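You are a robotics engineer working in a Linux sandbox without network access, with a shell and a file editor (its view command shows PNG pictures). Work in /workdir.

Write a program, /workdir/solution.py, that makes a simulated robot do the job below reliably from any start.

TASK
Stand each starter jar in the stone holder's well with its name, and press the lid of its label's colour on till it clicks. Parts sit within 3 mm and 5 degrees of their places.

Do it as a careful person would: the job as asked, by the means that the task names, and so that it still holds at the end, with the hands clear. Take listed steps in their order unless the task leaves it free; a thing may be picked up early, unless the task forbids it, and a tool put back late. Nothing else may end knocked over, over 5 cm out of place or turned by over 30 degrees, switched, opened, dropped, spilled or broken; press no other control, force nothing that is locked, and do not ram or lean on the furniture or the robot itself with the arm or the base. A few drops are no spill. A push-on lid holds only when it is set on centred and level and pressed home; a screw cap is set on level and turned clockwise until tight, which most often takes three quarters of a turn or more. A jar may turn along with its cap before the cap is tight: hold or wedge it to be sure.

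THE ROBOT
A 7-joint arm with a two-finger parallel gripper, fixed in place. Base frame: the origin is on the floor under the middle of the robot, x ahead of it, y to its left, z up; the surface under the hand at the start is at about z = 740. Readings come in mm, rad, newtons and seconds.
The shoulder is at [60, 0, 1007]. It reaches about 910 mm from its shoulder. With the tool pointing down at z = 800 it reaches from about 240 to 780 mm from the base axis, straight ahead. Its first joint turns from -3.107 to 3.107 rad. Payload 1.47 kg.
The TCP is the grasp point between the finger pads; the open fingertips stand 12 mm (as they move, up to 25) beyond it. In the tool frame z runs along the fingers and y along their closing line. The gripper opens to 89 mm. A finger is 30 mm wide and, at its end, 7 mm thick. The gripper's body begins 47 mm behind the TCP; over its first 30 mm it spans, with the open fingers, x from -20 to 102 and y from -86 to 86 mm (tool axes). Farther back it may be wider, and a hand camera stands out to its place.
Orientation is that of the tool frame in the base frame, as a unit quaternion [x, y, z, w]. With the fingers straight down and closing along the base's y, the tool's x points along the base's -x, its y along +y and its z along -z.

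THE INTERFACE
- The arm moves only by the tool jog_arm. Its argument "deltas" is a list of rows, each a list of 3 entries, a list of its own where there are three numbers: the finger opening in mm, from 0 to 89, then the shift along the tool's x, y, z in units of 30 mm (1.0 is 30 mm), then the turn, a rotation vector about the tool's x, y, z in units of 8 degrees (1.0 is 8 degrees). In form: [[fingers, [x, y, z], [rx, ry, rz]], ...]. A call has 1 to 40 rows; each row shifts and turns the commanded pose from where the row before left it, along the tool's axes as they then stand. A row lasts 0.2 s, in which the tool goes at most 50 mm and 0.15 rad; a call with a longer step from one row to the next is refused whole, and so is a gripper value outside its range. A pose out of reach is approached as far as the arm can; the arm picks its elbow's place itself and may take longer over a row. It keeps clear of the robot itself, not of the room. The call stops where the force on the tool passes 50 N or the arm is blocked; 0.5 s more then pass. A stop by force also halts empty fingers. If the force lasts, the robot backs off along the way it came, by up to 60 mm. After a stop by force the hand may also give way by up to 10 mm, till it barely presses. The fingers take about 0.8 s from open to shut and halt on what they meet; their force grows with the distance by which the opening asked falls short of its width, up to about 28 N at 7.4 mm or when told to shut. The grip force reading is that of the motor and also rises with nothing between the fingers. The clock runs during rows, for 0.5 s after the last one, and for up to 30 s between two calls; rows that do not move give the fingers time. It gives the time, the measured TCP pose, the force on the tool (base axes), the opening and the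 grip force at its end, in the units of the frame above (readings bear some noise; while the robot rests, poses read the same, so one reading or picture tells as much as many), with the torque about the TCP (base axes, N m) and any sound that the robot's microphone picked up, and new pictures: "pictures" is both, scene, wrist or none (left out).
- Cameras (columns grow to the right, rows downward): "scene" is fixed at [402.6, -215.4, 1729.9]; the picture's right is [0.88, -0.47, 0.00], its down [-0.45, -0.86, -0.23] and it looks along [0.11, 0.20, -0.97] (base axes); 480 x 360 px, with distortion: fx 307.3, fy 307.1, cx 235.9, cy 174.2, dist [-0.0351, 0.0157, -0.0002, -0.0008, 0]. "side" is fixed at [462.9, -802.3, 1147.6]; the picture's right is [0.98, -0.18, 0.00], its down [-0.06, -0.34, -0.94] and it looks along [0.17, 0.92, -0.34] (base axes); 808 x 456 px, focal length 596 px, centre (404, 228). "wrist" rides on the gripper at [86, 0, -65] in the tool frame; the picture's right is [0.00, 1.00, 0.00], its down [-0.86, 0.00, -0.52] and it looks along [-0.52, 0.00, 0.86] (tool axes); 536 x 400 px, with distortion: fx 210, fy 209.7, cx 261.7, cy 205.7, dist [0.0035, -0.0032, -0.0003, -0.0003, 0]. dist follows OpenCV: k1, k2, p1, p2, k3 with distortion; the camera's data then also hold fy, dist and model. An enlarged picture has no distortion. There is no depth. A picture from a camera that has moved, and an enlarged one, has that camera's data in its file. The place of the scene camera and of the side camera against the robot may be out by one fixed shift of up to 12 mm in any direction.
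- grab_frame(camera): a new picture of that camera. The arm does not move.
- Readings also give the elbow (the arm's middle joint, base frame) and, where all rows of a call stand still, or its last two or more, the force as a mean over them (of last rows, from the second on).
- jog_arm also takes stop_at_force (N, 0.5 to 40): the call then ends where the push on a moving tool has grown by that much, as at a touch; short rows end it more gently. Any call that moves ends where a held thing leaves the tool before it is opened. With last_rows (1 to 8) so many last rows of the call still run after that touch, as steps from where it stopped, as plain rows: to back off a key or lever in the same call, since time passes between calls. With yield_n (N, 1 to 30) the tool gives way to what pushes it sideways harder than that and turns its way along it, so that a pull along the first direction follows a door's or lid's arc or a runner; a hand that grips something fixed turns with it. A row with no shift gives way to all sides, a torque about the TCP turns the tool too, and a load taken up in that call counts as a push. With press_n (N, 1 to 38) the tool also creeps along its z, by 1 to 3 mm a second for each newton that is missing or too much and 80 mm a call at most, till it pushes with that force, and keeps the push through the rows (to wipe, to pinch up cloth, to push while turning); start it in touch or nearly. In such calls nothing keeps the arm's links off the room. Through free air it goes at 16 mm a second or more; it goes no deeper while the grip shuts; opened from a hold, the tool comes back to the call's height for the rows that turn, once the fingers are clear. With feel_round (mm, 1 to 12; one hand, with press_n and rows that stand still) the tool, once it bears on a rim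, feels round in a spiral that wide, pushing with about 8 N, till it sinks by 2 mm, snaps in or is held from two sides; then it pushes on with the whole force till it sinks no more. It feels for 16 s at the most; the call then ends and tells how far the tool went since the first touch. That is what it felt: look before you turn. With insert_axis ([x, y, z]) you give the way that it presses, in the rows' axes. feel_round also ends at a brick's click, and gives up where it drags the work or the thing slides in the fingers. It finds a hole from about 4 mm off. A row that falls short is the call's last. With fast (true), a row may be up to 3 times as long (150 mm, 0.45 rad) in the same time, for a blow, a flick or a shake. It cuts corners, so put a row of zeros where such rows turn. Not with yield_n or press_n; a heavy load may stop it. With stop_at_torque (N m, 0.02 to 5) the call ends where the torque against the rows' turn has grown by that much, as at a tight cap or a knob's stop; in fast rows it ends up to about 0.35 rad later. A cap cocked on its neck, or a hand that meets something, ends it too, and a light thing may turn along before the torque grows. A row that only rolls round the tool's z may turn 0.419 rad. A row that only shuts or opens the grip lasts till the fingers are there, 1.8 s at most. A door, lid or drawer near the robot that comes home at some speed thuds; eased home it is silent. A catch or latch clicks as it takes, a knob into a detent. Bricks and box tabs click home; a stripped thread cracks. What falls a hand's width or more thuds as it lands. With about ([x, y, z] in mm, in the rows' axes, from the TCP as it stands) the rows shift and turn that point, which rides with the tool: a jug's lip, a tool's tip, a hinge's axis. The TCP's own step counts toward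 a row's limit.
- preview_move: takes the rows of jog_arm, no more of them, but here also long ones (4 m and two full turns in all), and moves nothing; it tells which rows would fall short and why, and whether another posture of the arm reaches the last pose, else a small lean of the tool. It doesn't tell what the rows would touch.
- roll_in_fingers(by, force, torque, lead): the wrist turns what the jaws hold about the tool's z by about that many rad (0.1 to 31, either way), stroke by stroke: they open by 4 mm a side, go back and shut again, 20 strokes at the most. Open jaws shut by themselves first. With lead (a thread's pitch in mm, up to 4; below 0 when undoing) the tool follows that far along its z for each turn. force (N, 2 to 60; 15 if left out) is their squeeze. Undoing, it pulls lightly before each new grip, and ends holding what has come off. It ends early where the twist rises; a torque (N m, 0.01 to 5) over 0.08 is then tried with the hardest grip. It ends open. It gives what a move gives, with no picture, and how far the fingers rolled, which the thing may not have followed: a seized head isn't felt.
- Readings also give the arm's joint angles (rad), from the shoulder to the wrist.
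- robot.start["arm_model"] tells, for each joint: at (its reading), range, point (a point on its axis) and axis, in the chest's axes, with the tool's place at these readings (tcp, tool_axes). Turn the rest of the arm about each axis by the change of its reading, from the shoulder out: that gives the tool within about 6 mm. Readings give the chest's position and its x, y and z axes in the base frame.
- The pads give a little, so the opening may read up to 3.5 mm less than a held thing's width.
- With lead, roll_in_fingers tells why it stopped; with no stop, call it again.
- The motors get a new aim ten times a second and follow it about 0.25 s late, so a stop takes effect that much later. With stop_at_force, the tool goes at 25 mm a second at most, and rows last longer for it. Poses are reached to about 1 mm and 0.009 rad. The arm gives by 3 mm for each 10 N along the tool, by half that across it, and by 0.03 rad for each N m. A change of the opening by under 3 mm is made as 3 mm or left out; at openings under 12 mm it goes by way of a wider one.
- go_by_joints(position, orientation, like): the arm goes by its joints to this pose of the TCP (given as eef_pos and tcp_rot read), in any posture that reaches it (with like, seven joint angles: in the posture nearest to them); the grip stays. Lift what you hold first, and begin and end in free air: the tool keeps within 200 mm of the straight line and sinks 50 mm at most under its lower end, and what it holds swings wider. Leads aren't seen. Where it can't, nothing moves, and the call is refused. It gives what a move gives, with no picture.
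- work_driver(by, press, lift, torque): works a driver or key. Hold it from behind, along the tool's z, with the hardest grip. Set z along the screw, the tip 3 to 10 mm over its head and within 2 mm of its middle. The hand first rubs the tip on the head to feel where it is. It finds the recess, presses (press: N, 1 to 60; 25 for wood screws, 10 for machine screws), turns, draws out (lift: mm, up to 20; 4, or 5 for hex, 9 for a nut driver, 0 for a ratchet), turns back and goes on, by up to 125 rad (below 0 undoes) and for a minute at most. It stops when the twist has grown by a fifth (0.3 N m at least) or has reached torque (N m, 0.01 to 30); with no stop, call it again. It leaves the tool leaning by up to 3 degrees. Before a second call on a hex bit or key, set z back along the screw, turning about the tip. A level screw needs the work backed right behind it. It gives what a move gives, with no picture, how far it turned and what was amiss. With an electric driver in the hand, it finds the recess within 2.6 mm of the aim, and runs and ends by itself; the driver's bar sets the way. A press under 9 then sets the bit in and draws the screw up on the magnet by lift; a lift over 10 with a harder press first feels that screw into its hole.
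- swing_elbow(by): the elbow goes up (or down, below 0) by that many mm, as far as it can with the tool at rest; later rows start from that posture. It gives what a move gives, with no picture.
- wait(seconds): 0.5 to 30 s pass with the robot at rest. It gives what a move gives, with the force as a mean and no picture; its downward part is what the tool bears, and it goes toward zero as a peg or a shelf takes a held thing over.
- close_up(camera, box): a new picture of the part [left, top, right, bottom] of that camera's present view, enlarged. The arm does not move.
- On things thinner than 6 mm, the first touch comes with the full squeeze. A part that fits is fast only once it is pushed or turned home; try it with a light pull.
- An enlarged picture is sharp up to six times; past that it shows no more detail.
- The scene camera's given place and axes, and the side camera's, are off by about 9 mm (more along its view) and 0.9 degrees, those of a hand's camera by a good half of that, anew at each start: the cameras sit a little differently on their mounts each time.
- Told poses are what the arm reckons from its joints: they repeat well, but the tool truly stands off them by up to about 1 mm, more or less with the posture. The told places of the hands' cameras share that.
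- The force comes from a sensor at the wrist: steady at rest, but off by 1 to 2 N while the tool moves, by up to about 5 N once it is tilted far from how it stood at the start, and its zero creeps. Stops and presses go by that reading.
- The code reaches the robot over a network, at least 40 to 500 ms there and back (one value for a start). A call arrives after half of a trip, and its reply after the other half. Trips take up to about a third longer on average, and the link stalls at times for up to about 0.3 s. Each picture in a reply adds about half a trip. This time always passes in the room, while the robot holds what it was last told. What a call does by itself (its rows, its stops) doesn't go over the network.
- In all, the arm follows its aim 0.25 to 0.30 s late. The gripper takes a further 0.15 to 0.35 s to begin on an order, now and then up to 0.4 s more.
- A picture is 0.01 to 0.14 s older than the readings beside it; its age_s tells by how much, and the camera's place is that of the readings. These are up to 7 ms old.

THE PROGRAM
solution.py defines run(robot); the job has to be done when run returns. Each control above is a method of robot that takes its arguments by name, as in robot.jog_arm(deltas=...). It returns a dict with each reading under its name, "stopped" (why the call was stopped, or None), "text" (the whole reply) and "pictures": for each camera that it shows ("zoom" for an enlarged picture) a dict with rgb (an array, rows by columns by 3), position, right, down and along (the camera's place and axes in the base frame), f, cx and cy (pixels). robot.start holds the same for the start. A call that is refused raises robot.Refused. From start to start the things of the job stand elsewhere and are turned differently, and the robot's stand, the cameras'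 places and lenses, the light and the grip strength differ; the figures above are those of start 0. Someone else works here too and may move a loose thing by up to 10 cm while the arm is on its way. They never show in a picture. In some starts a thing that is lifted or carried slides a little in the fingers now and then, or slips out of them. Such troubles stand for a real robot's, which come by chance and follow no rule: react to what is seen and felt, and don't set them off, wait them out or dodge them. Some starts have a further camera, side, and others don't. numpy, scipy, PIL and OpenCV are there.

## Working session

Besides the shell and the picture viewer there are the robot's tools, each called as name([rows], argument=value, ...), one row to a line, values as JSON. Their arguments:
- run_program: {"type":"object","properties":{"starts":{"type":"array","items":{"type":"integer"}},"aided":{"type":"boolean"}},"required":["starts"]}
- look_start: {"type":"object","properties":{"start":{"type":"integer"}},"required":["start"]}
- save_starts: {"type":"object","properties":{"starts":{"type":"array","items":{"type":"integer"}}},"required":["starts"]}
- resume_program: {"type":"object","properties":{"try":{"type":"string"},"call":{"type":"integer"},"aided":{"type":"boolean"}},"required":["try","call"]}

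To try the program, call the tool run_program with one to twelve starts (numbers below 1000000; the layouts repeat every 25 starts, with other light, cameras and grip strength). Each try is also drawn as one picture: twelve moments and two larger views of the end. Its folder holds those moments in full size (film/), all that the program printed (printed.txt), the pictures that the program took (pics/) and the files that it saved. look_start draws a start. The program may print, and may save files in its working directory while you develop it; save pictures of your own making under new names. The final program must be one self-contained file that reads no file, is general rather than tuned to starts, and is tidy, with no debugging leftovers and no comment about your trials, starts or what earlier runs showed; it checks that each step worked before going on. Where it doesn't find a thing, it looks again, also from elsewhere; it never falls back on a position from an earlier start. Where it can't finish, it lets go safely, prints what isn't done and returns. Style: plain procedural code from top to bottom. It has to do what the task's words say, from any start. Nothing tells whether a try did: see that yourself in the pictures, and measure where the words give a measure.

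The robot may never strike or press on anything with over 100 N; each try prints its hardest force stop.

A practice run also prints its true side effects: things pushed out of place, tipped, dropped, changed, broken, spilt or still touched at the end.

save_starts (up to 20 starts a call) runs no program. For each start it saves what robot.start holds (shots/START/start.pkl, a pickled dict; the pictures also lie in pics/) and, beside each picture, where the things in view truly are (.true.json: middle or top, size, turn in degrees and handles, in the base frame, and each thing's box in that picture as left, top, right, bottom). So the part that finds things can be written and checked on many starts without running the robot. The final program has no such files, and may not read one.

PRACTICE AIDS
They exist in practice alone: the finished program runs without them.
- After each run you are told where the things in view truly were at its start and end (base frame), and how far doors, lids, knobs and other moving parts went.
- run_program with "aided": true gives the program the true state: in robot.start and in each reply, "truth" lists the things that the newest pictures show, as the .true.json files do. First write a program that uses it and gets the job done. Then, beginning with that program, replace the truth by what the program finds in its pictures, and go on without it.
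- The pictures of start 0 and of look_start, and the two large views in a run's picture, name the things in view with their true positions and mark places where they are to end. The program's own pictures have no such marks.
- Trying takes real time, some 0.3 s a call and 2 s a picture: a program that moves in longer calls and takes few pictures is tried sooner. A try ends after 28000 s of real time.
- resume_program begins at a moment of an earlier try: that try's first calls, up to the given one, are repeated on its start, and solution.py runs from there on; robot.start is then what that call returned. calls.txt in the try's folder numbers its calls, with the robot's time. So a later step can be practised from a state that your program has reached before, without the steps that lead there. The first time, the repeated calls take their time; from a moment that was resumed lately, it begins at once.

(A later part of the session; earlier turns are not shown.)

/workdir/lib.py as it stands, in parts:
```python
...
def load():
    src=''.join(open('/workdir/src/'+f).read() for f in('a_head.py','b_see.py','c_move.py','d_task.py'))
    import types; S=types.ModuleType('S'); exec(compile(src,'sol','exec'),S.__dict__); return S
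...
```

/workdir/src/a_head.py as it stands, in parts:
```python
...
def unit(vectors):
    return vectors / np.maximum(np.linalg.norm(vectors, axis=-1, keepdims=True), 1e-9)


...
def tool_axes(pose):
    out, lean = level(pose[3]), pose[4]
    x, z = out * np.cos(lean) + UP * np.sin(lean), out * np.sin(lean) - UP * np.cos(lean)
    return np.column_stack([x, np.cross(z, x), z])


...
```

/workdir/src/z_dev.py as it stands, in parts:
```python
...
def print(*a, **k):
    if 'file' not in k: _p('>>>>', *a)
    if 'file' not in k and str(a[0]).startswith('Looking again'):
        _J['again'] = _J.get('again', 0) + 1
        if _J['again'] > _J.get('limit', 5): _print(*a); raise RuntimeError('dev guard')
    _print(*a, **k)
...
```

```bash
cd /workdir && cat src/b_see.py
```

```text
# ---------------------------------------------------------------- pictures

def make_view(job, picture):
    """A wrist picture with its calibrated camera, its colour masks and its edge tones."""
    view = SimpleNamespace(picture=picture, size=np.array(picture["rgb"].shape[1::-1]))
    view.told_origin = np.array(picture["position"], float)
    view.told_axes = np.column_stack([picture["right"], picture["down"], picture["along"]])
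    view.tool = view.told_axes @ CAMERA_AXES.T
    view.tcp = view.told_origin - view.tool @ CAMERA_PLACE
    set_mount(view, job.mount)
    set_colours(view, job.gains)
    return view


def set_colours(view, gains):
    image = cv2.GaussianBlur((view.picture["rgb"] * gains).astype(np.float32), (0, 0), 0.7)
    hue, strength, value = cv2.split(cv2.cvtColor(image / 255, cv2.COLOR_RGB2HSV))
    strength = strength * (strength * value > 0.05)
    view.masks = {
        "red": ((hue < 14) | (hue > 335)) & (strength > 0.33),
        "yellow": (hue < 66) & ((hue > 38) & (strength > 0.4) | (hue > 33) & (strength > 0.6)),
        "green": (hue > 75) & (hue < 175) & (strength > 0.15),
        "blue": (hue > 195) & (hue < 255) & (strength > 0.2),
        "pale": (value > 0.35) & (strength < 0.24),
        "wood": (hue > 14) & (hue < 36) & (strength > 0.27),
    }
    r, g, b = cv2.split(image)
    view.tones = {"red": r + b - 2 * g, "yellow": 1.5 * g - b - 0.5 * r, "green": 2 * g - r - b, "blue": b - r,
                  "bright": (r + g + b) / 2, "dim": -(r + g + b) / 3, "white": image.min(-1)}


def set_mount(view, mount):
    view.origin = view.told_origin + view.told_axes @ mount[:3]
    view.axes = view.told_axes @ Rotation.from_rotvec(mount[3:]).as_matrix()


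def project(view, points):
    picture = view.picture
    local = (points - view.origin) @ view.axes
    flat = local[..., :2] / np.maximum(local[..., 2:], 1.0)
    if "dist" in picture:
        square = np.minimum((flat ** 2).sum(-1, keepdims=True), 3.0)
        flat = flat * (1 + picture["dist"][0] * square + picture["dist"][1] * square ** 2)
    focal = [picture["f"], picture.get("fy", picture["f"])]
    return flat * focal + [picture["cx"] - 0.5, picture["cy"] - 0.5]


def at_height(view, pixel, z):
    """Where the ray through a pixel meets the height z, or None if it looks too flat."""
    picture = view.picture
    flat = (np.asarray(pixel) + 0.5 - [picture["cx"], picture["cy"]]) / picture["f"]
    ray = unit(view.axes @ np.r_[flat, 1.0])
    return view.origin + ray * (z - view.origin[2]) / ray[2] if ray[2] < -0.25 else None


def sample(view, mask, points):
    """The values of a mask or tone at these points in space; 0 outside of the picture."""
    pixels = np.rint(project(view, points)).astype(int)
    inside = ((pixels >= 0) & (pixels < view.size)).all(-1)
    pixels = np.clip(pixels, 0, view.size - 1)
    return mask[pixels[..., 1], pixels[..., 0]] * inside.astype(np.float32)


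def blob_places(view, mask, z):
    """The middles of the mask's blobs, taken to lie at the height z."""
    joined = cv2.morphologyEx(mask.astype(np.uint8), cv2.MORPH_CLOSE, np.ones((3, 3), np.uint8))
    _, _, stats, middles = cv2.connectedComponentsWithStats(joined)
    areas = stats[1:, cv2.CC_STAT_AREA]
    largest = [i for i in np.argsort(-areas)[:25] if areas[i] >= 6]
    places = [at_height(view, middles[1 + i], z) for i in largest]
    return [place for place in places if place is not None]


def blank(view, mask, points):
    """Clears the part of the mask that these points span."""
    hull = cv2.convexHull(np.clip(project(view, points), -5000, 5000).astype(np.int32))
    cv2.fillConvexPoly(mask, hull, 0)


# ---------------------------------------------------------------- fitting outlines to edges

def find_edges(view, points, outward, tone, reach):
    """Searches across a curve in space for the steepest fall of a tone.

    Returns the edge pixels, their normals scaled to mm per pixel, and which of them count.
    """
    pixels = project(view, points)
    along = unit(np.gradient(pixels, axis=0))
    normals = np.column_stack([-along[:, 1], along[:, 0]])
    normals *= np.sign((normals * (project(view, points + outward) - pixels)).sum(1))[:, None]
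    scale = view.picture["f"] / np.linalg.norm(points.mean(0) - view.origin)
    steps = np.arange(-1, 1.001, 0.5 / np.ceil(max(2.5, reach * scale))) * np.ceil(max(2.5, reach * scale))
    lines = pixels[:, None] + steps[:, None] * normals[:, None]
    profile = map_coordinates(view.tones[tone], [lines[..., 1], lines[..., 0]], order=1, cval=np.nan)
    fall = np.nan_to_num(profile[:, :-2] - profile[:, 2:])
    peak, rows = np.clip(fall.argmax(1), 1, fall.shape[1] - 2), np.arange(len(pixels))
    before, top, after = (fall[rows, peak + k] for k in (-1, 0, 1))
    fine = np.clip(0.5 * (before - after) / np.minimum(before - 2 * top + after, -1e-6), -1, 1)
    edges = pixels + normals * (steps[peak + 1] + 0.5 * fine)[:, None]
    return edges, normals / scale, top > 3.0


def fit_outline(views, outline, guess, spread, reaches):
    """Fits the values that outline(view, values) turns into curves to the edges in the views.

    spread tells how far each value may be from its guess; reaches are the ever narrower search
    widths. Returns the values and, for each curve, the share of it that lies on an edge.
    """
    values, spread = np.array(guess, float), np.array(spread, float)
    for reach in reaches:
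        found = [[find_edges(view, *curve, reach) for curve in outline(view, values)] for view in views]
        counts = np.concatenate([good for curves in found for _, _, good in curves])

        def misses(trial):
            return np.concatenate([
                ((project(view, curve[0]) - edges) * normals).sum(1)
                for view, curves in zip(views, found)
                for curve, (edges, normals, _) in zip(outline(view, trial), curves)])

        now = misses(values)
        slopes = np.column_stack([(misses(values + 1e-3 * step) - now) * 1e3 for step in np.diag(spread)])
        change, soft = np.zeros(len(values)), max(0.25, reach / 4)
        for _ in range(6):
            weights = counts / (1 + ((now + slopes @ change) / soft) ** 2) / (3 * soft) ** 2
            change = -np.linalg.solve(slopes.T @ (weights[:, None] * slopes) + np.eye(len(values)),
                                      slopes.T @ (weights * now) + (values - guess) / spread)
        values = values + change * spread
    close = counts & (np.abs(misses(values)) < 0.6)
    ends = np.cumsum([len(good) for curves in found for _, _, good in curves])
    return values, np.array([part.mean() for part in np.split(close, ends[:-1])])


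# ---------------------------------------------------------------- the holder and the leaflet

def on_holder(holder, local):
    """Points of the holder's top, given from its middle. A holder is (x, y, top, yaw)."""
    return holder[:3] + np.asarray(local, float) @ turned(holder[3]).T


def slot_x(slot):
    return (slot - 1.5) * WELL_PITCH


def well_top(job, colour):
    return on_holder(job.holder, [slot_x(job.slots.index(colour)), WELL_OFFSET, 0.0])


def seat_of(job, thing):
    """Where the thing's underside is to end."""
    return well_top(job, thing.colour) + ((LID_SEAT if thing.kind == "lid" else 0) - WELL_DEPTH) * UP


def holder_corners(holder):
    return on_holder(holder, (CORNERS - UP) * HOLDER_SIZE / 2)


def holder_outline(holder, slots, wells):
    """The edges of the labels, and perhaps those of the wells."""
    curves, axes = [], turned(holder[3])
    run = np.linspace(-0.8, 0.8, 9)[:, None]
    ring = np.array([level(angle) for angle in np.linspace(0, 2 * np.pi, 29, endpoint=False)])
    for slot, colour in enumerate(slots):
        x = slot_x(slot)
        for side in np.array([[1, 0], [-1, 0], [0, 1], [0, -1]]):
            flat = (side + run * side[::-1]) * LABEL_HALF + [x, LABEL_OFFSET]
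            local = np.column_stack([flat, np.full(len(flat), LABEL_RISE)])
            curves.append((on_holder(holder, local), axes[:, :2] @ side, colour))
        if wells:
            curves.append((on_holder(holder, ring * WELL_RADIUS + [x, WELL_OFFSET, 0]), ring @ axes.T, "dim"))
    return curves


def label_middles(holder):
    return on_holder(holder, [[slot_x(slot), LABEL_OFFSET, LABEL_RISE] for slot in range(4)])


def bare_stone(holder):
    return on_holder(holder, [[slot_x(gap - 0.5), y, 0] for gap in range(5) for y in (-37, -12, 12, 40)])


def spot_holder(views, top):
    """Looks for four coloured labels in a row on pale stone. Returns the holder and their order."""
    patch = np.array([[x, y, 0] for x in (-26, -13, 0, 13, 26) for y in (-8, 8)])
    labels = np.array([patch + [slot_x(slot), LABEL_OFFSET, 0] for slot in range(4)])
    best = (0.5, None, None)
    for view in views:
        places = [(colour, place) for colour in COLOURS for place in blob_places(view, view.masks[colour], top)]
        for (colour, first), (other, second) in itertools.permutations(places, 2):
            apart = np.linalg.norm(second - first) / WELL_PITCH
            gaps = int(round(apart))
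            if colour == other or gaps not in (2, 3) or abs(apart / gaps - 1) > 0.07:
                continue
            yaw = np.arctan2(*(second - first)[1::-1])
            for slot in range(4 - gaps):
                middle = (first + second) / 2 - turned(yaw) @ [slot_x(slot + gaps / 2), LABEL_OFFSET, 0]
                holder = np.r_[middle, yaw]
                cover = np.array([sample(view, view.masks[c], on_holder(holder, labels)).mean(1) for c in COLOURS])
                slots = [COLOURS[i] for i in cover.argmax(0)]
                score = cover.max(0).mean() * sample(view, view.masks["pale"], bare_stone(holder)).mean()
                if len(set(slots)) == 4 and cover.max(0).min() > 0.2 and score > best[0]:
                    best = (score, holder, slots)
    return best[1:]


def balance_colours(job, views):
    """Takes the camera's colour cast out, so that the holder's stone looks grey."""
    greys = np.array([np.concatenate([sample(view, view.picture["rgb"][..., channel], bare_stone(job.holder))
                                      for view in views]) for channel in range(3)]).T
    greys = greys[(greys.min(1) > 70) & (greys.max(1) < 250)]
    if len(greys) > 8:
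        job.gains = np.median(greys.mean(1, keepdims=True) / greys, axis=0)
    for view in views:
        set_colours(view, job.gains)


def calibrate(job, views):
    """Fits the camera's mount and the holder together. Returns the share of edges that agree."""
    guess, spread = np.r_[job.mount, job.holder], np.array([6, 6, 6, 0.01, 0.01, 0.01, 20, 20, 8, 0.1])
    sightings = [(view, *spot_holder([view], job.holder[2])) for view in views]
    sightings = [(view, project(view, label_middles(holder))) for view, holder, slots in sightings
                 if slots == job.slots and np.linalg.norm(holder[:2] - job.holder[:2]) < 60]

    def label_misses(steps):
        values, misses = guess + steps * spread, [steps]
        for view, pixels in sightings:
            set_mount(view, values[:6])
            scale = view.picture["f"] / np.linalg.norm(job.holder[:3] - view.origin)
            misses.append((project(view, label_middles(values[6:])) - pixels).ravel() / (2 * scale))
        return np.concatenate(misses)

    def outline(view, values, wells):
        set_mount(view, values[:6])
        return holder_outline(values[6:], job.slots, wells)

    values = guess + spread * least_squares(label_misses, np.zeros(10), loss="soft_l1").x
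    values, _ = fit_outline(views, lambda view, trial: outline(view, trial, False), values, spread, (6, 4.5, 3))
    values, shares = fit_outline(views, lambda view, trial: outline(view, trial, True), values, spread, (2, 1.2))
    job.mount, job.holder, job.table = values[:6], values[6:], values[8] - HOLDER_SIZE[2]
    for view in views:
        set_mount(view, job.mount)
    return shares.mean()


def measure_holder(job, view):
    """The holder as this view shows it, or None if it isn't where it was."""
    holder, shares = fit_outline([view], lambda _, trial: holder_outline(trial, job.slots, True),
                                 job.holder, [2, 2, 0.3, 0.006], (4, 2, 1.2))
    sides, wells = shares.reshape(4, 5)[:, :4], shares.reshape(4, 5)[:, 4]
    return holder if sides.sum() / 4 + wells.sum() > 0.8 else None


def on_leaflet(leaflets, table, across, up):
    """Points on the faces of leaflets (x, y, yaw), which are given by the middles of their feet."""
    x, y, yaw = (np.asarray(leaflets)[..., k, None] for k in range(3))
    back = up * np.sin(LEAFLET_LEAN)
    return np.stack([x + back * np.cos(yaw) - across * np.sin(yaw), y + back * np.sin(yaw) + across * np.cos(yaw),
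                     table + up * np.cos(LEAFLET_LEAN) + 0 * x], axis=-1)


def leaflet_corners(job):
    length = LEAFLET_HEIGHT / np.cos(LEAFLET_LEAN)
    return on_leaflet(job.leaflet, job.table, np.array([-0.5, 0.5, 0.5, -0.5]) * LEAFLET_WIDTH,
                      np.array([0, 0, length, length]))


def spot_leaflet(job, views):
    """Finds the leaning leaflet by its pale border against the table; None if there is none."""
    def border(inset):
        half, rise = LEAFLET_WIDTH / 2 - inset, np.array([25.0, 60.0, 95.0, 130.0])
        across = np.r_[np.linspace(-190, 190, 12), np.full(4, -half), np.full(4, half)]
        return across, np.r_[np.full(12, inset), rise, rise]

    pale = [view.masks["pale"].astype(np.uint8) for view in views]
    for view, mask in zip(views, pale):
        blank(view, mask, holder_corners(job.holder))
    ranges = (np.arange(600, 1050, 16.0), np.arange(-500, 501, 24.0), np.radians(np.arange(-45, 46, 5.0)))
    for inset, step in ((14, 5.0), (7, 2.0), (4, 1.0)):
        trials = np.stack(np.meshgrid(*ranges), -1).reshape(-1, 3)
        inner, outer = (on_leaflet(trials, job.table, *border(side * inset)) for side in (1, -1))
        scores = sum((sample(view, mask, inner) * sample(view, view.masks["wood"], outer)).mean(1)
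                     for view, mask in zip(views, pale))
        best = trials[scores >= 0.98 * scores.max()].mean(0) if inset < 14 else trials[scores.argmax()]
        near = np.arange(-5, 6) * step
        ranges = (best[0] + near, best[1] + 1.5 * near, best[2] + near / 250)
    return best if scores.max() > 0.5 else None


# ---------------------------------------------------------------- jars and lids

def on_round(view, bases, axes, spots):
    """Points (height, radius, angle from the side that faces the camera) of round things."""
    bases, axes = np.asarray(bases)[..., None, :], np.asarray(axes)[..., None, :]
    toward = view.origin - bases
    front = unit(toward - (toward * axes).sum(-1, keepdims=True) * axes)
    height, radius, angle = (spots[:, k, None] for k in range(3))
    return bases + height * axes + radius * (np.cos(angle) * front + np.sin(angle) * np.cross(axes, front))


def arc(height, radius, start, end, count):
    return np.column_stack([np.full(count, height), np.full(count, radius), np.radians(np.linspace(start, end, count))])


def share(view, mask, bases, axes, *arcs):
    return sample(view, mask, on_round(view, bases, axes, np.vstack(arcs))).mean(-1)


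def face_toward(view, bases, axes):
    """Poses of a lid of the same outline, turned so that the camera looks at its top."""
    away = ((view.origin - bases) * axes).sum(-1, keepdims=True) < HEIGHT["lid"] / 2
    return bases + away * HEIGHT["lid"] * axes, np.where(away, -axes, axes)


def lid_likeness(view, mask, bases, axes):
    """How well a colour mask fits a lid at each of these poses; 1 at best."""
    bases, axes = face_toward(view, bases, axes)
    inside = share(view, mask, bases, axes, arc(15, 24.5, 90, 270, 9), arc(15, 14, 0, 300, 6), arc(2.5, 25.5, -80, 80, 7))
    return inside - share(view, mask, bases, axes, arc(17, 31, 80, 280, 11), arc(-1, 31, -80, 80, 9))


def band_share(view, mask, bases, axes):
    return share(view, mask, bases, axes, *(arc(height, RADIUS["jar"], -55, 55, 11) for height in (29.5, 36, 42)))


def dough_likeness(view, bases, axes):
    """How much the view shows a pale disc where the dough's top would be; 1 at best."""
    inner, outer = (sample(view, view.tones["white"], on_round(view, bases, axes, arc(DOUGH_HEIGHT, radius, 0, 340, 18)))
                    for radius in (19, 28.5))
    return (np.clip((inner - outer) / (0.3 * inner + 1), -1, 1) * (outer > 0)).mean(-1)


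def jar_likeness(view, mask, bases, axes):
    """How well a jar fits at each of these poses: by its dough from above, by its band from the side."""
    steep = np.maximum((unit(view.origin - bases - DOUGH_HEIGHT * axes) * axes).sum(-1), 0) ** 2
    beside = [arc(BAND_LOW - 4, 28.5, -50, 50, 7), arc(BAND_HIGH + 4, 26.5, -50, 50, 7), arc(36, 33, -90, 90, 2)]
    side = band_share(view, mask, bases, axes) - sum(share(view, mask, bases, axes, spots) for spots in beside) / 2
    full, empty = (share(view, view.tones["white"], bases, axes, arc(low, 26, -35, 35, 4), arc(low + 8, 26, -35, 35, 4))
                   for low in (10, 64))
    side += 0.3 * np.clip((full - empty) / (0.3 * full + 1), -1, 1) * (steep < 0.3)
    return steep * dough_likeness(view, bases, axes) + (1 - steep) * side


LIKENESS = {"jar": jar_likeness, "lid": lid_likeness}


def round_outline(view, kind, colour, base, axis, dough, facing):
    """The edges of a lid, or of a jar's band and dough; facing is half the angle of the visible side."""
    def curve(spots, step, tone):
        points = on_round(view, base, axis, spots)
        return points, on_round(view, base, axis, spots + step) - points, tone

    if kind == "lid":
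        base, axis = face_toward(view, base, axis)
        return [curve(arc(15.5, 27.2, facing + 8, 352 - facing, 48), [0, 1, 0], colour),
                curve(arc(0.5, 27.4, 5 - facing, facing - 5, 32), [0, 1, 0], colour)]
    curves = [curve(arc(dough, DOUGH_RADIUS, 0, 352, 44), [0, 1, 0], "bright")]
    if facing > 40:
        curves += [curve(arc(BAND_LOW, RADIUS["jar"], 8 - facing, facing - 8, 36), [-1, 0, 0], colour),
                   curve(arc(BAND_HIGH, RADIUS["jar"], 8 - facing, facing - 8, 36), [1, 0, 0], colour)]
    return curves


def measure(view, thing, frame, shift, tip=(0, 0, 0), dough=0):
    """Fits a jar or lid to the view, from its known pose. Returns the share of edges that agree.

    shift and tip tell how far it may be off along and about the frame's axes, dough how far
    the height of a jar's dough may be. If the fit is poor, the thing keeps its pose and the share is 0.
    """
    aside = np.linalg.norm(np.cross(view.origin - thing.base, thing.axis))
    facing = max(10.0, np.degrees(np.arccos(min(1.0, RADIUS[thing.kind] / max(aside, 1.0)))))

    def placed(values):
        axis = Rotation.from_rotvec(frame @ values[3:6]).apply(thing.axis)
        base = middle_of(thing) + frame @ values[:3] - axis * HEIGHT[thing.kind] / 2
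        return base, axis, thing.dough + values[6]

    values, shares = fit_outline(
        [view], lambda _, trial: round_outline(view, thing.kind, thing.colour, *placed(trial), facing),
        np.zeros(7), np.maximum(np.r_[shift, tip, dough], 1e-4), (4, 2.5, 1.5, 0.9))
    if shares.mean() < 0.45:
        return 0.0
    thing.base, thing.axis, thing.dough = placed(values)
    return shares.mean()


def tell_sides(view, lid):
    """Turns the lid's axis the right way: its open side shows a light rim round a darker hollow."""
    base, axis = face_toward(view, lid.base, lid.axis)
    rim, inside = (sample(view, view.tones["bright"], on_round(view, base, axis, arc(HEIGHT["lid"], radius, 90, 270, 15)))
                   for radius in (25.5, 21.5))
    hollow = np.median(rim / np.maximum(inside, 1)) > 1.15
    lid.base, lid.axis = (base + HEIGHT["lid"] * axis, -axis) if hollow else (base, axis)


def band_colour(views, base):
    """The colour of the band of a jar that stands at base, and its lead over the next colour."""
    weights = []
    for view in views:
        edges = project(view, base + np.outer([BAND_LOW, BAND_HIGH], UP))
        in_view = (edges > 0).all() and (edges < view.size).all()
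        weights.append(in_view * min(np.linalg.norm(edges[1] - edges[0]), 10) ** 2)
    shares = np.dot(weights, [[band_share(view, view.loose[c], base, UP) for c in COLOURS] for view in views])
    second, first = np.sort(shares)[-2:] / max(sum(weights), 1)
    return COLOURS[shares.argmax()], first - second


# ---------------------------------------------------------------- searching the table

def mark_loose(job, view):
    """Notes where the view shows each colour apart from the holder's label and the leaflet."""
    view.loose = {}
    for slot, colour in enumerate(job.slots):
        view.loose[colour] = mask = view.masks[colour].astype(np.uint8)
        label = CORNERS * np.r_[LABEL_HALF + 2, 0] + [slot_x(slot), LABEL_OFFSET, 0]
        blank(view, mask, on_holder(job.holder, label))
        if job.leaflet is not None:
            blank(view, mask, leaflet_corners(job))


def ground(job, kind, points):
    """The height at which a jar or lid would rest at these points: on the table, the holder or a seat."""
    local = (points - job.holder[:3]) @ turned(job.holder[3])
    heights = np.where((np.abs(local[:, :2]) < HOLDER_SIZE[:2] / 2).all(1), job.holder[2], job.table)
    for colour in COLOURS:
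        seat = seat_of(job, job.things[kind, colour])
        if kind == "jar" or job.things["jar", colour].placed:
            heights[np.linalg.norm(points[:, :2] - seat[:2], axis=1) < 16] = seat[2]
    return heights


def square_round(job, kind, place, half, step):
    """Resting places in a square round this place."""
    steps = np.arange(-half, half + 0.1, step)
    bases = place + np.stack(np.meshgrid(steps, steps, 0), -1).reshape(-1, 3)
    bases[:, 2] = ground(job, kind, bases)
    return bases


def best_views(scores, count):
    """The mean score in the best few of the views; in the others a thing may be hidden."""
    return np.sort(scores, axis=0)[-count:].mean(0)


def peak(bases, scores):
    best = bases[scores.argmax()]
    return scores.max(), bases[(scores >= scores.max() - 0.03) & (bases[:, 2] == best[2])].mean(0)


def spot_jars(job, views):
    """Finds upright jars by their dough and tells them apart by their bands. Returns their bases by colour."""
    bases = square_round(job, "jar", np.array([600.0, 0.0, 0.0]), 660, 6)
    bases = bases[(bases[:, 0] > 230) & (np.linalg.norm(bases - SHOULDER, axis=1) < TABLE_REACH)]
    scores = best_views([dough_likeness(view, bases, UP) for view in views if "dist" in view.picture], 2)
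    found = {}
    for _ in range(10):
        place = bases[scores.argmax()]
        scores[np.linalg.norm(bases - place, axis=1) < 45] = -1
        near = square_round(job, "jar", place, 8, 1)
        score, base = peak(near, best_views([dough_likeness(view, near, UP) for view in views], 2))
        colour, lead = band_colour(views, base)
        if score > 0.6 and lead > 0.1 and score + lead > found.get(colour, (0,))[0]:
            found[colour] = (score + lead, base)
    for seat in (seat_of(job, job.things["jar", colour]) for colour in COLOURS):
        colour, lead = band_colour(views, seat)
        if lead > 0.3:
            found.setdefault(colour, (lead, seat))
    return {colour: base for colour, (_, base) in found.items()}


def spot_lid(job, views, colour):
    """Looks for the lid lying flat anywhere in the views. Returns its likeness, base and axis."""
    best = (0.0, None)
    for view in views:
        for place in blob_places(view, view.loose[colour], job.table + 11)[:4]:
            if np.linalg.norm(place - SHOULDER) < TABLE_REACH:
                bases = square_round(job, "lid", place, 18, 1.5)
                place = peak(bases, lid_likeness(view, view.masks[colour], bases, UP))[1]
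                bases = square_round(job, "lid", place, 5, 1)
                scores = best_views([lid_likeness(each, each.masks[colour], bases, UP) for each in views], 2)
                best = max(best, peak(bases, scores), key=lambda option: option[0])
    return *best, UP


def search_pose(job, views, masks, thing, middles, axes, loyalty):
    """Narrows trial poses down to the one that looks most like the thing. Returns likeness, base and axis.

    Poses far from the table count less, and by loyalty so do those that are tipped from the first trial.
    """
    chance, first = np.random.default_rng(0), axes[0]
    for spread in (8, 5, 3.5, 2.5, 1.5, 1, 0.5):
        bases = middles - axes * HEIGHT[thing.kind] / 2
        scores = best_views([LIKENESS[thing.kind](view, mask, bases, axes) for view, mask in zip(views, masks)], 3)
        rise = middles[:, 2] - half_extent(thing.kind, axes)[:, 2] - job.table
        doubt = np.maximum(0.001 * rise, -0.03 * rise) + loyalty * np.linalg.norm(axes - first, axis=1)
        order = np.argsort(doubt - scores)
        found = scores[order[0]], bases[order[0]], axes[order[0]]
        picks = np.resize(order[:50], 1500)
        middles = middles[picks] + chance.normal(0, spread, (1500, 3))
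        axes = unit(axes[picks] + chance.normal(0, spread / 30, (1500, 3)))
    return found


def spot_fallen(job, views, thing):
    """Looks for the thing in any pose, anywhere in the views. Returns its likeness, base and axis."""
    masks = [view.loose[thing.colour].copy() for view in views]
    other = job.things["lid" if thing.kind == "jar" else "jar", thing.colour]
    if thing.kind == "jar" and other.base is not None:
        for view, mask in zip(views, masks):
            blank(view, mask, box_round(other, 1))
    places = [place for view, mask in zip(views, masks) for height in range(10, 111, 10)
              for place in blob_places(view, mask, job.table + height)[:3]
              if np.linalg.norm(place - SHOULDER) < TABLE_REACH]
    if not places:
        return 0.0, None, UP
    chance = np.random.default_rng(0)
    middles = chance.choice(np.array(places), 20000) + chance.normal(0, 12, (20000, 3))
    axes = unit(chance.normal(0, 1, (20000, 3)))
    axes[:, 2] = np.abs(axes[:, 2]) * (chance.random(20000) < 0.6)
    return search_pose(job, views, masks, thing, middles, unit(axes), 0.0)
```

```bash
cd /workdir && cat src/z_dev.py x_flip.py build.sh lib.py ed.py t_reach.py; ls runs runs/014_start3; cat runs/014_start3/printed.txt | head -30
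```

```text
# ================= development logging (not part of the final program)
import pickle as _pk, sys as _sys, traceback as _tb, time as _time
np.set_printoptions(precision=1, suppress=True, linewidth=200)
_LOG = open('dev.txt', 'w'); _J = {}; _REC = []; _HOOK = []
def _p(*a):
    print(*a, file=_LOG, flush=True)
_SKIP = ('t','eef_pos','tcp_rot','ft_force','mean force','ft_torque','opening','grasp_force','joint angles','elbow','chest position','chest axes',"joints allow a turn about the tool's z of")
class _Proxy:
    def __init__(s, r): s._r = r; s.start = r.start; s.n = 0; s.truth = {}; s.Refused = r.Refused; s.pic=0
    def __getattr__(s, name):
        f = getattr(s._r, name)
        def call(**k):
            for h in _HOOK: h(name, k)
            s.n += 1
            r = f(**k)
            for t in r.get('truth') or []:
                o = s.truth.get(t['name']); h = _J.get('job') and _J['job'].held
                if h and _tname(h) == t['name']: t['held'] = True
                if o and 'centre' in t and 'held' not in t and (np.linalg.norm(np.subtract(t['centre'], o['centre'])) > 1.9 or abs(t.get('tilt', 0) - o.get('tilt', 0)) > 6):
                    _p(f"   {'..' if 'held' in o else '!!'} #{s.n} TRUTH {t['name']} {o['centre']} -> {t['centre']} tilt {t.get('tilt')}")
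                s.truth[t['name']] = t
            if r.get('pictures') and 'job' in _J:
                j = _J['job']
                _REC.append(dict(what='pic', n=s.n, truth=r.get('truth'), mount=j.mount.copy(), gains=j.gains.copy(), holder=j.holder, leaflet=j.leaflet, table=j.table, things={k: dict(vars(t)) for k, t in j.things.items()}))
            if 'eef_pos' in r:
                extra = [l for l in r['text'].split('\n') if l.split(':')[0] not in _SKIP]
                opts = ''.join(f' {a[:4]}{b}' for a, b in k.items() if a in ('stop_at_force', 'press_n', 'feel_round'))
                _p(f"#{s.n} t{r['t']} {name[:3]}{len(k.get('deltas', []))}{opts} p{r['eef_pos']} F{r.get('mean force') or r['ft_force']} w{r['opening']} q{np.round(r['joint angles'], 1)}", ' | '.join(extra).replace('the force on the tool changed by as much as was asked', 'TOUCH').replace("; the commanded pose now lies on the row's line, as far along as the tool got", '')[:300])
            return r
        return call
def _tname(t): return t.colour + ' lid' if t.kind == 'lid' else GRAINS[t.colour] + ' starter jar'
def _err(thing, base=None, axis=None):
    tr = _J['r'].truth.get(_tname(thing))
    if base is None: base, axis = thing.base, thing.axis
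    return f"err{base + axis * HEIGHT[thing.kind] / 2 - tr['centre']} tt{tr['tilt']}" if tr and base is not None else ''
_measure, _fit = measure, fit_outline
def fit_outline(*a):
    r = _fit(*a); _J['fit'] = r[1]; return r
def measure(view, thing, *a, **k):
    before = (thing.base.copy(), thing.axis.copy(), thing.dough)
    ok = _measure(view, thing, *a, **k)
    _p(f"   #{_J['r'].n} meas {title(thing)} {ok > 0} {np.round(_J['fit'] * 100).astype(int)} base{thing.base} hand{(thing.base - view.tcp) @ view.tool} ax{thing.axis * 57.3} d{thing.dough:.2f} {_err(thing)}")
    _REC.append(dict(what='meas', n=_J['r'].n, kind=thing.kind, colour=thing.colour, before=before, after=(thing.base.copy(), thing.axis.copy(), thing.dough), ok=ok, a=a, k=k))
    return ok
def _wrap(name, show):
    f = globals()[name]
    def g(*a, **k):
        t = _time.process_time(); r = f(*a, **k); t = _time.process_time() - t
        _p('   ' + name, show(a, r), f'({t:.1f}s)' if t > 2 else ''); return r
    globals()[name] = g
_take = take_reading
def take_reading(job, reading):
    _J['job'] = job; _take(job, reading)
_deg = np.array([1, 1, 1, 57.3, 57.3])
_wrap('calibrate', lambda a, r: f"{r:.2f} {a[0].mount * [1, 1, 1, 1e3, 1e3, 1e3]} {a[0].holder * [1, 1, 1, 57.3]} g{a[0].gains * 100}")
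_wrap('spot_jars', lambda a, r: ' '.join(f"{c}{b}{_err(a[0].things['jar', c], b, UP)}" for c, b in r.items()))
_wrap('spot_lid', lambda a, r: f"{a[2]} {r[0]:.2f} {r[1]} {_err(a[0].things['lid', a[2]], r[1], UP) if r[1] is not None else ''}")
_wrap('spot_fallen', lambda a, r: f"{title(a[2])} {r[0]:.2f} {r[1]} {r[2] * 57.3} {_err(a[2], r[1], r[2]) if r[1] is not None else ''}")
_wrap('spot_leaflet', lambda a, r: None if r is None else r * [1, 1, 57.3])
_wrap('choose_grasp', lambda a, r: f"{title(a[1])} " + (f"rank{r[0]} {r[1] * _deg} {r[2]}" if r else 'None'))
_wrap('measure_holder', lambda a, r: f"{None if r is None else (r - a[0].holder) * [1, 1, 1, 57.3]} {_J['fit'].reshape(4, 5)[:, :4].sum() / 4:.1f}+{_J['fit'].reshape(4, 5)[:, 4].sum():.1f}")
_wrap('line_up', lambda a, r: r)
_wrap('locate', lambda a, r: r)
_wrap('pick_up', lambda a, r: '')
_wrap('borne_weight', lambda a, r: r)
_wrap('free_spot', lambda a, r: r)
_wrap('check_work', lambda a, r: sum(t.placed for t in a[0].things.values()))
_wrap('find_route', lambda a, r: ' '.join('%.0f,%.0f,%.0f' % tuple(p[:3]) for i, p in enumerate(r) if i == 0 or (p != r[i - 1]).any()))
_print = print
def print(*a, **k):
    if 'file' not in k: _p('>>>>', *a)
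    if 'file' not in k and str(a[0]).startswith('Looking again'):
        _J['again'] = _J.get('again', 0) + 1
        if _J['again'] > _J.get('limit', 5): _print(*a); raise RuntimeError('dev guard')
    _print(*a, **k)
_run = run
def run(robot):
    _J['r'] = _Proxy(robot)
    try: _run(_J['r'])
    except Exception:
        _p(_tb.format_exc()); raise
    finally:
        _pk.dump(_REC, open('rec.pkl', 'wb'))
# dev test: turn the red lid upside down with the program's own moves, forget it, and lay the rye jar down
_J['limit'] = 8
_tell = tell_sides
def tell_sides(view, lid):
    _tell(view, lid)
    _p('   tell_sides', lid.axis * 57.3, 'lie' if _J.get('lie') else '')
    if _J.get('lie') and abs(lid.axis[2]) > 0.7: lid.base, lid.axis = lid.base + 16 * lid.axis, -lid.axis
_finish = finish
def finish(job, thing):
    if not _J.get('done'):
        _J['done'] = True
        survey(job)
        lid = job.things['lid', 'red']
        _J['lie'] = True
        for _ in range(2):
            try: advance(job, lid)
            except Setback as e: _p('>>>> TEST', e); break
        _J['lie'] = False
        lid.base = None; job.in_doubt = True
        _p('>>>> TEST set up')
        for t in job.things.values():
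            if t.colour != 'red': t.given_up = True
    _finish(job, thing)
cd /workdir; cat src/a_head.py src/b_see.py src/c_move.py src/d_task.py > solution.py; [ "$1" = final ] || cat src/z_dev.py $2 >> solution.py; python3 -m py_compile solution.py
import importlib.util,os,pickle,sys,numpy as np,cv2
from types import SimpleNamespace as NS
sys.path.insert(0,'/workdir')
import rp
def load():
    src=''.join(open('/workdir/src/'+f).read() for f in('a_head.py','b_see.py','c_move.py','d_task.py'))
    import types; S=types.ModuleType('S'); exec(compile(src,'sol','exec'),S.__dict__); return S
S=load()
np.set_printoptions(precision=2,suppress=True,linewidth=220)
class Run:
    def __init__(s,name):
        s.dir='/workdir/runs/'+name; s.rec=pickle.load(open(s.dir+'/rec.pkl','rb')); s.map=rp.picmap(s.dir)
        s.pics={r['n']:r for r in s.rec if r['what']=='pic'}; s.meas=[r for r in s.rec if r['what']=='meas']
    def job(s,n):
        r=s.pics[n]
        return NS(mount=r['mount'],gains=r['gains'],holder=r['holder'],leaflet=r['leaflet'],table=r['table'],slots=S.COLOURS,held=None,things={k:NS(**t) for k,t in r['things'].items()})
    def view(s,n): return S.make_view(s.job(n),rp.loadpic(s.map[n]))
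def sub(f,a,b):
    p='/workdir/src/'+f; s=open(p).read()
    assert s.count(a)==1,(f,s.count(a),a[:60])
    open(p,'w').write(s.replace(a,b))
def func(f,name,new):
    import re
    p='/workdir/src/'+f; s=open(p).read()
    m=re.search(r'^def '+name+r'\(.*?(?=^\S|\Z)',s[:],re.S|re.M)
    i=s.index('def '+name+'('); rest=re.search(r'\n\n\n(?=\S)|\Z',s[i:])
    j=i+rest.start()
    tail=s[j:]
    if not new.strip(): tail=tail.lstrip('\n')
    open(p,'w').write(s[:i]+new.strip('\n')+(tail if tail or not new.strip() else '\n'))
import re,glob,numpy as np, importlib.util,os
os.chdir('/tmp')
spec=importlib.util.spec_from_file_location('s','/workdir/solution.py'); S=importlib.util.module_from_spec(spec); spec.loader.exec_module(S)
from types import SimpleNamespace
job=SimpleNamespace(table=740.)
for grp in S.SURVEY_STATIONS+((S.REST_STATION,),):
    print([round(S.reach_left(S.survey_pose(job,*s)),1) for s in grp])
for r in (350,450,550,650,750,850):
    print(r,[round(S.reach_left(np.array([r,0,760,0,np.radians(l)]))) for l in range(-30,61,10)],[round(S.reach_left(np.array([r,0,760,1.2,np.radians(l)]))) for l in range(-30,61,10)])
runs:
003_start0
004_start0
004_start6
005_start0
006_start10
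006_start3
007_start0
008_start0
009_start1
009_start2
009_start4
009_start5
009_start7
009_start8
010_start1
010_start7
011_start1
011_start11
011_start12
011_start5
011_start7
011_start9
012_start13
012_start14
012_start15
012_start16
012_start17
012_start18
012_start19
012_start20
012_start21
012_start22
012_start23
012_start24
013_start13
013_start14
013_start18
013_start20
013_start21
013_start22
014_start3
014_start4
014_start8

runs/014_start3:
calls.txt
dev.txt
film
film.png
pics
printed.txt
rec.pkl
solution.py
Looking again: there is no clear way for the hand.
Looking again: there is no clear way for the hand.
Looking again: there is no clear way for the hand.
Looking again: there is no clear way for the hand.
Looking again: there is no clear way for the hand.
Looking again: there is no clear way for the hand.
Looking again: there is no clear way for the hand.
Looking again: there is no clear way for the hand.
Looking again: there is no clear way for the hand.
Traceback (most recent call last):
  File "solution.py", line 1363, in finish
    survey(job)
    ~~~~~~^^^^^
  File "solution.py", line 954, in survey
    move(job, *find_route(job, first))
               ~~~~~~~~~~^^^^^^^^^^^^
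  File "solution.py", line 1475, in g
    t = _time.process_time(); r = f(*a, **k); t = _time.process_time() - t
                                  ~^^^^^^^^^
  File "solution.py", line 764, in find_route
    raise Setback("there is no clear way for the hand")
<run_path>.Setback: there is no clear way for the hand

During handling of the above exception, another exception occurred:

Traceback (most recent call last):
```

```bash
cd /workdir && grep -v "^   #.* meas\|spot_\|calibrate" runs/014_start3/dev.txt | cut -c1-260 | sed -n 12,90p; cat shots/3/pics/*scene*.true.json | python3 -c "
import json,sys
d=json.load(sys.stdin)
for t in (d if isinstance(d,list) else d.get('things',d)): print(t)
" | cut -c1-250
```

```text
#16 t26.9 jog16 p[632.8, 311.6, 955.0] F[0.2, 0.0, -0.2] w88.9 q[ 0.1  0.8  0.7  1.1 -0.5  1.4 -1.2] 
   choose_grasp red lid rank0 [563.4 536.1 765.7  36.8  10. ] 78.0 
   find_route 563,536,846 
#18 t33.7 jog13 p[564.4, 536.6, 845.8] F[0.0, 0.3, -0.1] w78.1 q[ 0.6  1.   0.4  0.9 -0.4  1.1  0.3] 
   tell_sides [ 0.   0.  57.3] lie
   locate True 
   choose_grasp red lid rank2 [564.2 524.6 766.6  86.7  55. ] 78.0 
   find_route 564,537,856 564,525,856 564,525,847 
#20 t37.6 jog14 p[563.8, 524.1, 846.2] F[0.9, 2.0, -1.2] w78.1 q[-0.2  1.3  1.1  1.6 -0.6  0.2 -0.8] 
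   tell_sides [ 0.   0.  57.3] lie
   locate True 
#22 t38.8 jog1 p[564.0, 523.8, 845.7] F[0.6, 2.3, -1.4] w78.1 q[-0.2  1.3  1.1  1.6 -0.6  0.2 -0.8] 
#23 t44.0 jog20 stop5 p[575.8, 526.6, 790.6] F[0.7, 2.1, -1.4] w78.1 q[-0.1  1.4  1.1  1.5 -0.6  0.2 -0.9] the forearm leant on something, up to 49 N | hardest press of base, trunk or arm so far: 49 N | stops so far: 1 | stopped in row 20: the arm was blocked 
#24 t44.8 jog1 p[575.4, 526.4, 790.8] F[1.0, 2.0, -1.2] w78.1 q[-0.1  1.4  1.1  1.5 -0.6  0.2 -0.9] hardest press of base, trunk or arm so far: 49 N | stops so far: 1
#26 t46.0 jog2 p[575.4, 526.5, 791.0] F[0.92, 1.93, -1.37] w78.1 q[-0.1  1.4  1.1  1.5 -0.6  0.2 -0.9] hardest press of base, trunk or arm so far: 49 N | stops so far: 1
#27 t47.4 jog4 p[575.3, 526.6, 851.1] F[0.9, 2.0, -1.5] w78.1 q[-0.2  1.3  1.1  1.6 -0.6  0.2 -0.8] hardest press of base, trunk or arm so far: 49 N | stops so far: 1
>>>> TEST the fingers did not get round the red lid
>>>> TEST set up
>>>> Looking again: there is no clear way for the hand.
>>>> Looking again: there is no clear way for the hand.
>>>> Looking again: there is no clear way for the hand.
>>>> Looking again: there is no clear way for the hand.
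>>>> Looking again: there is no clear way for the hand.
>>>> Looking again: there is no clear way for the hand.
>>>> Looking again: there is no clear way for the hand.
>>>> Looking again: there is no clear way for the hand.
>>>> Looking again: there is no clear way for the hand.
Traceback (most recent call last):
  File "solution.py", line 1363, in finish
    survey(job)
    ~~~~~~^^^^^
  File "solution.py", line 954, in survey
    move(job, *find_route(job, first))
               ~~~~~~~~~~^^^^^^^^^^^^
  File "solution.py", line 1475, in g
    t = _time.process_time(); r = f(*a, **k); t = _time.process_time() - t
                                  ~^^^^^^^^^
  File "solution.py", line 764, in find_route
    raise Setback("there is no clear way for the hand")
<run_path>.Setback: there is no clear way for the hand

During handling of the above exception, another exception occurred:

Traceback (most recent call last):
  File "solution.py", line 1506, in run
    try: _run(_J['r'])
         ~~~~^^^^^^^^^
  File "solution.py", line 1411, in run
    finish(job, thing)
    ~~~~~~^^^^^^^^^^^^
  File "solution.py", line 1533, in finish
    _finish(job, thing)
    ~~~~~~~^^^^^^^^^^^^
  File "solution.py", line 1368, in finish
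    print(f"Looking again: {trouble}.")
    ~~~~~^^^^^^^^^^^^^^^^^^^^^^^^^^^^^^
  File "solution.py", line 1501, in print
    if _J['again'] > _J.get('limit', 5): _print(*a); raise RuntimeError('dev guard')
                                                     ^^^^^^^^^^^^^^^^^^^^^^^^^^^^^^^
RuntimeError: dev guard

{'name': 'jar holder', 'centre': [653.0, 251.0, 756.0], 'size': [340.0, 110.0, 32.0], 'yaw': -92.0, 'tilt': 0, 'foot_top_z': [740.0, 772.0], 'box': [184, 81, 328, 150]}
{'name': 'rye starter jar', 'centre': [516.0, 70.0, 781.0], 'size': [54.0, 54.0, 82.0], 'yaw': -82.0, 'tilt': 0, 'foot_top_z': [740.0, 822.0], 'box': [311, 165, 339, 192]}
{'name': 'wheat starter jar', 'centre': [688.0, 15.0, 781.0], 'size': [54.0, 54.0, 82.0], 'yaw': -98.0, 'tilt': 0, 'foot_top_z': [740.0, 822.0], 'box': [340, 98, 370, 128]}
{'name': 'spelt starter jar', 'centre': [492.0, 270.0, 781.0], 'size': [54.0, 54.0, 82.0], 'yaw': -66.0, 'tilt': 0, 'foot_top_z': [740.0, 822.0], 'box': [227, 161, 251, 189]}
{'name': 'barley starter jar', 'centre': [467.0, 548.0, 781.0], 'size': [54.0, 54.0, 82.0], 'yaw': 68.0, 'tilt': 0, 'foot_top_z': [740.0, 822.0], 'box': [107, 154, 137, 181]}
{'name': 'red lid', 'centre': [565.0, 535.0, 748.0], 'size': [55.0, 55.0, 16.0], 'yaw': -61.0, 'tilt': 0, 'foot_top_z': [740.0, 756.0], 'box': [126, 122, 149, 144]}
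{'name': 'yellow lid', 'centre': [434.0, 374.0, 748.0], 'size': [55.0, 55.0, 16.0], 'yaw': 116.0, 'tilt': 0, 'foot_top_z': [740.0, 756.0], 'box': [181, 183, 204, 206]}
{'name': 'green lid', 'centre': [858.0, -32.0, 748.0], 'size': [55.0, 55.0, 16.0], 'yaw': -139.0, 'tilt': 0, 'foot_top_z': [740.0, 756.0], 'box': [364, 47, 388, 69]}
{'name': 'blue lid', 'centre': [398.0, 43.0, 748.0], 'size': [55.0, 55.0, 16.0], 'yaw': -172.0, 'tilt': 0, 'foot_top_z': [740.0, 756.0], 'box': [316, 218, 339, 242]}
```

View /workdir/runs/014_start3/film.png

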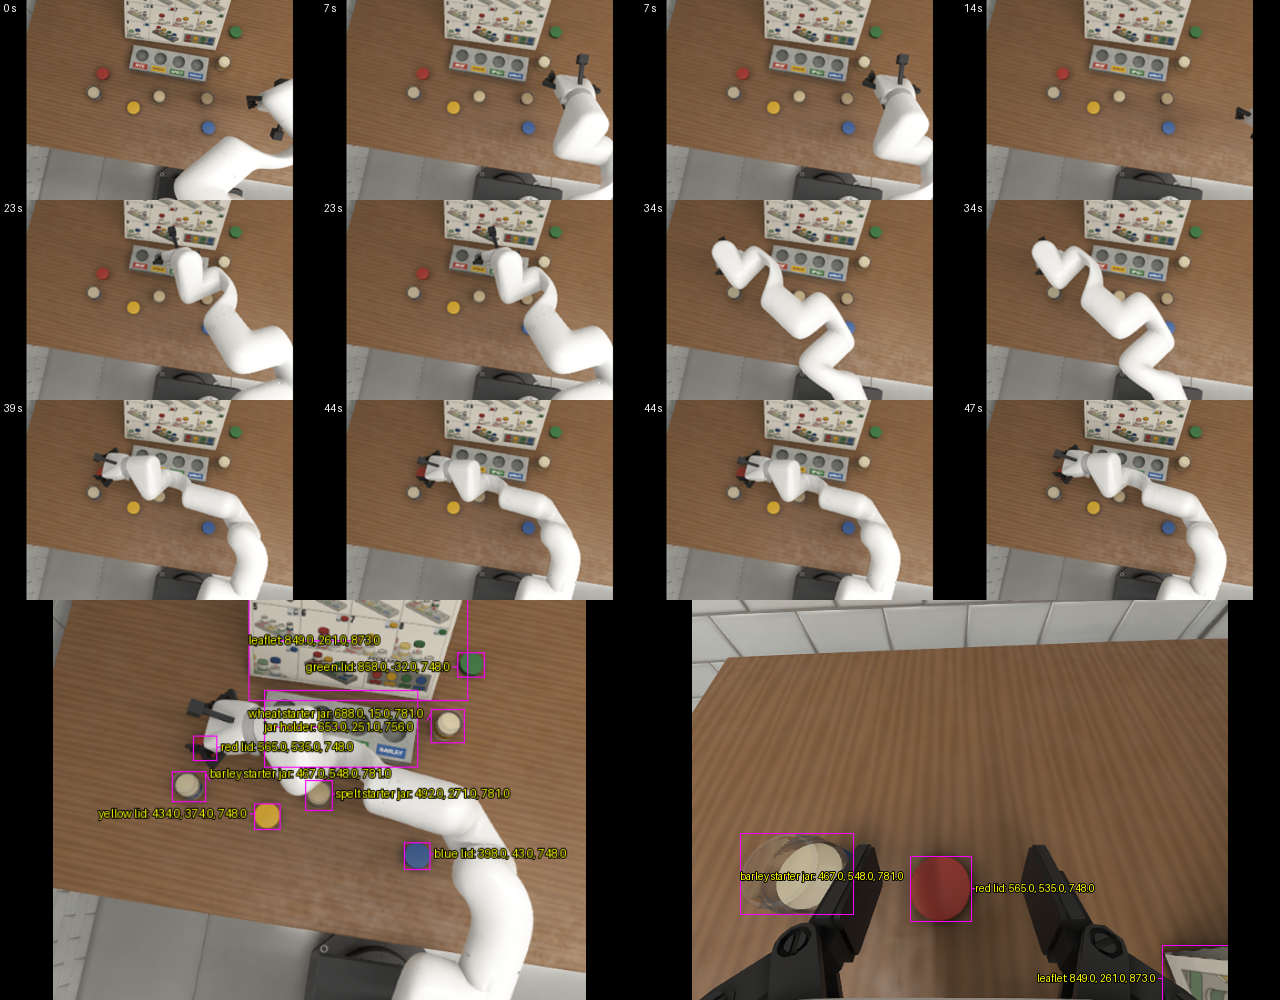

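```bash
cd /workdir && sed -n 22,25p runs/014_start3/calls.txt | cut -c1-300; cat > fk.py <<'E'
import pickle,numpy as np
from scipy.spatial.transform import Rotation as R
st=pickle.load(open('/workdir/shots/3/start.pkl','rb')); m=st['arm_model']
J=m['joints'] if 'joints' in m else None
if __name__=='__main__': print(m)
E
python3 fk.py
```

```text
22 38.8 s jog_arm
23 44.0 s jog_arm
24 44.8 s jog_arm
25 44.8 s close_up
{'at': [-1.65632, -0.77074, 1.03865, 1.98217, 0.64403, 1.60867, 2.39651], 'range': [[-3.05433, 3.05433], [-2.02458, 2.05949], [-3.05433, 3.05433], [-0.05236, 3.15905], [-3.05433, 3.05433], [-1.65806, 3.10669], [-3.05433, 3.05433]], 'point': [[60.0, 0.0, 0.0], [60.0, 0.0, 0.0], [77.4, 203.4, 210.2], [120.9, 180.5, 228.8], [402.4, -15.8, 303.4], [402.4, -15.8, 303.4], [458.2, -67.3, 206.3]], 'axis': [[0.0, 0.0, 1.0], [0.9963, -0.0855, 0.0], [0.0596, 0.6941, 0.7174], [0.5584, 0.5725, -0.6003], [0.7346, -0.6775, 0.0372], [0.6779, 0.7351, -0.0005], [-0.0008, 0.0001, -1.0]], 'slides': [False, False, False, False, False, False, False], 'tcp': [458.0, -67.3, 56.5], 'tool_axes': [[-1.0, -0.0001, 0.0008], [-0.0001, 1.0, 0.0001], [-0.0008, 0.0001, -1.0]]}
```

```bash
cd /workdir && cat > fk.py <<'E'
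import pickle,numpy as np
from scipy.spatial.transform import Rotation as R
m=pickle.load(open('/workdir/shots/3/start.pkl','rb'))['arm_model']
def fk(q):
    P=np.array(m['point']+[m['tcp']],float); A=np.array(m['axis'],float); T=np.array(m['tool_axes']).T
    for i in range(7):
        r=R.from_rotvec(A[i]*(q[i]-m['at'][i]))
        P[i+1:]=P[i]+r.apply(P[i+1:]-P[i]); A[i+1:]=r.apply(A[i+1:]) if i<6 else A[i+1:]; T=r.as_matrix()@T
    return P+[0,0,1007],T
if __name__=='__main__':
    np.set_printoptions(precision=0,suppress=True)
    print(fk([-0.1,1.4,1.1,1.5,-0.6,0.2,-0.9])[0])
    from lib import S
    pose=np.array([575.8,526.6,790.6,np.radians(86.7),np.radians(55)])
    axis=S.tool_axes(pose)[:,2]; h=pose[:3]-247*axis-S.SHOULDER
    print(S.SHOULDER+h-76*S.unit(h-(h@axis)*axis), S.SHOULDER+h)
E
python3 fk.py; grep -h "^#" runs/01[123]*/dev.txt | python3 -c "
import sys,re,numpy as np
sys.path.insert(0,'/workdir')
from fk import fk
lo=[]
for l in sys.stdin:
    q=np.array(re.search(r'q\[(.*?)\]',l).group(1).split(),float); P,T=fk(q); lo.append((P[3,2],P[4,2]))
lo=np.array(lo); print(lo.min(0),np.percentile(lo,1,axis=0))
"
```

```text
[[  60.    0. 1007.]
 [  60.    0. 1007.]
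 [ 347.  -29. 1057.]
 [ 356.   17. 1033.]
 [ 511.  303.  900.]
 [ 511.  303.  900.]
 [ 578.  406.  889.]
 [ 590.  530.  806.]]
[490.61 316.62 914.85] [564.15 324.6  932.27]
[1007.36734071  876.87522937] [1038.78417911  933.55833085]
```

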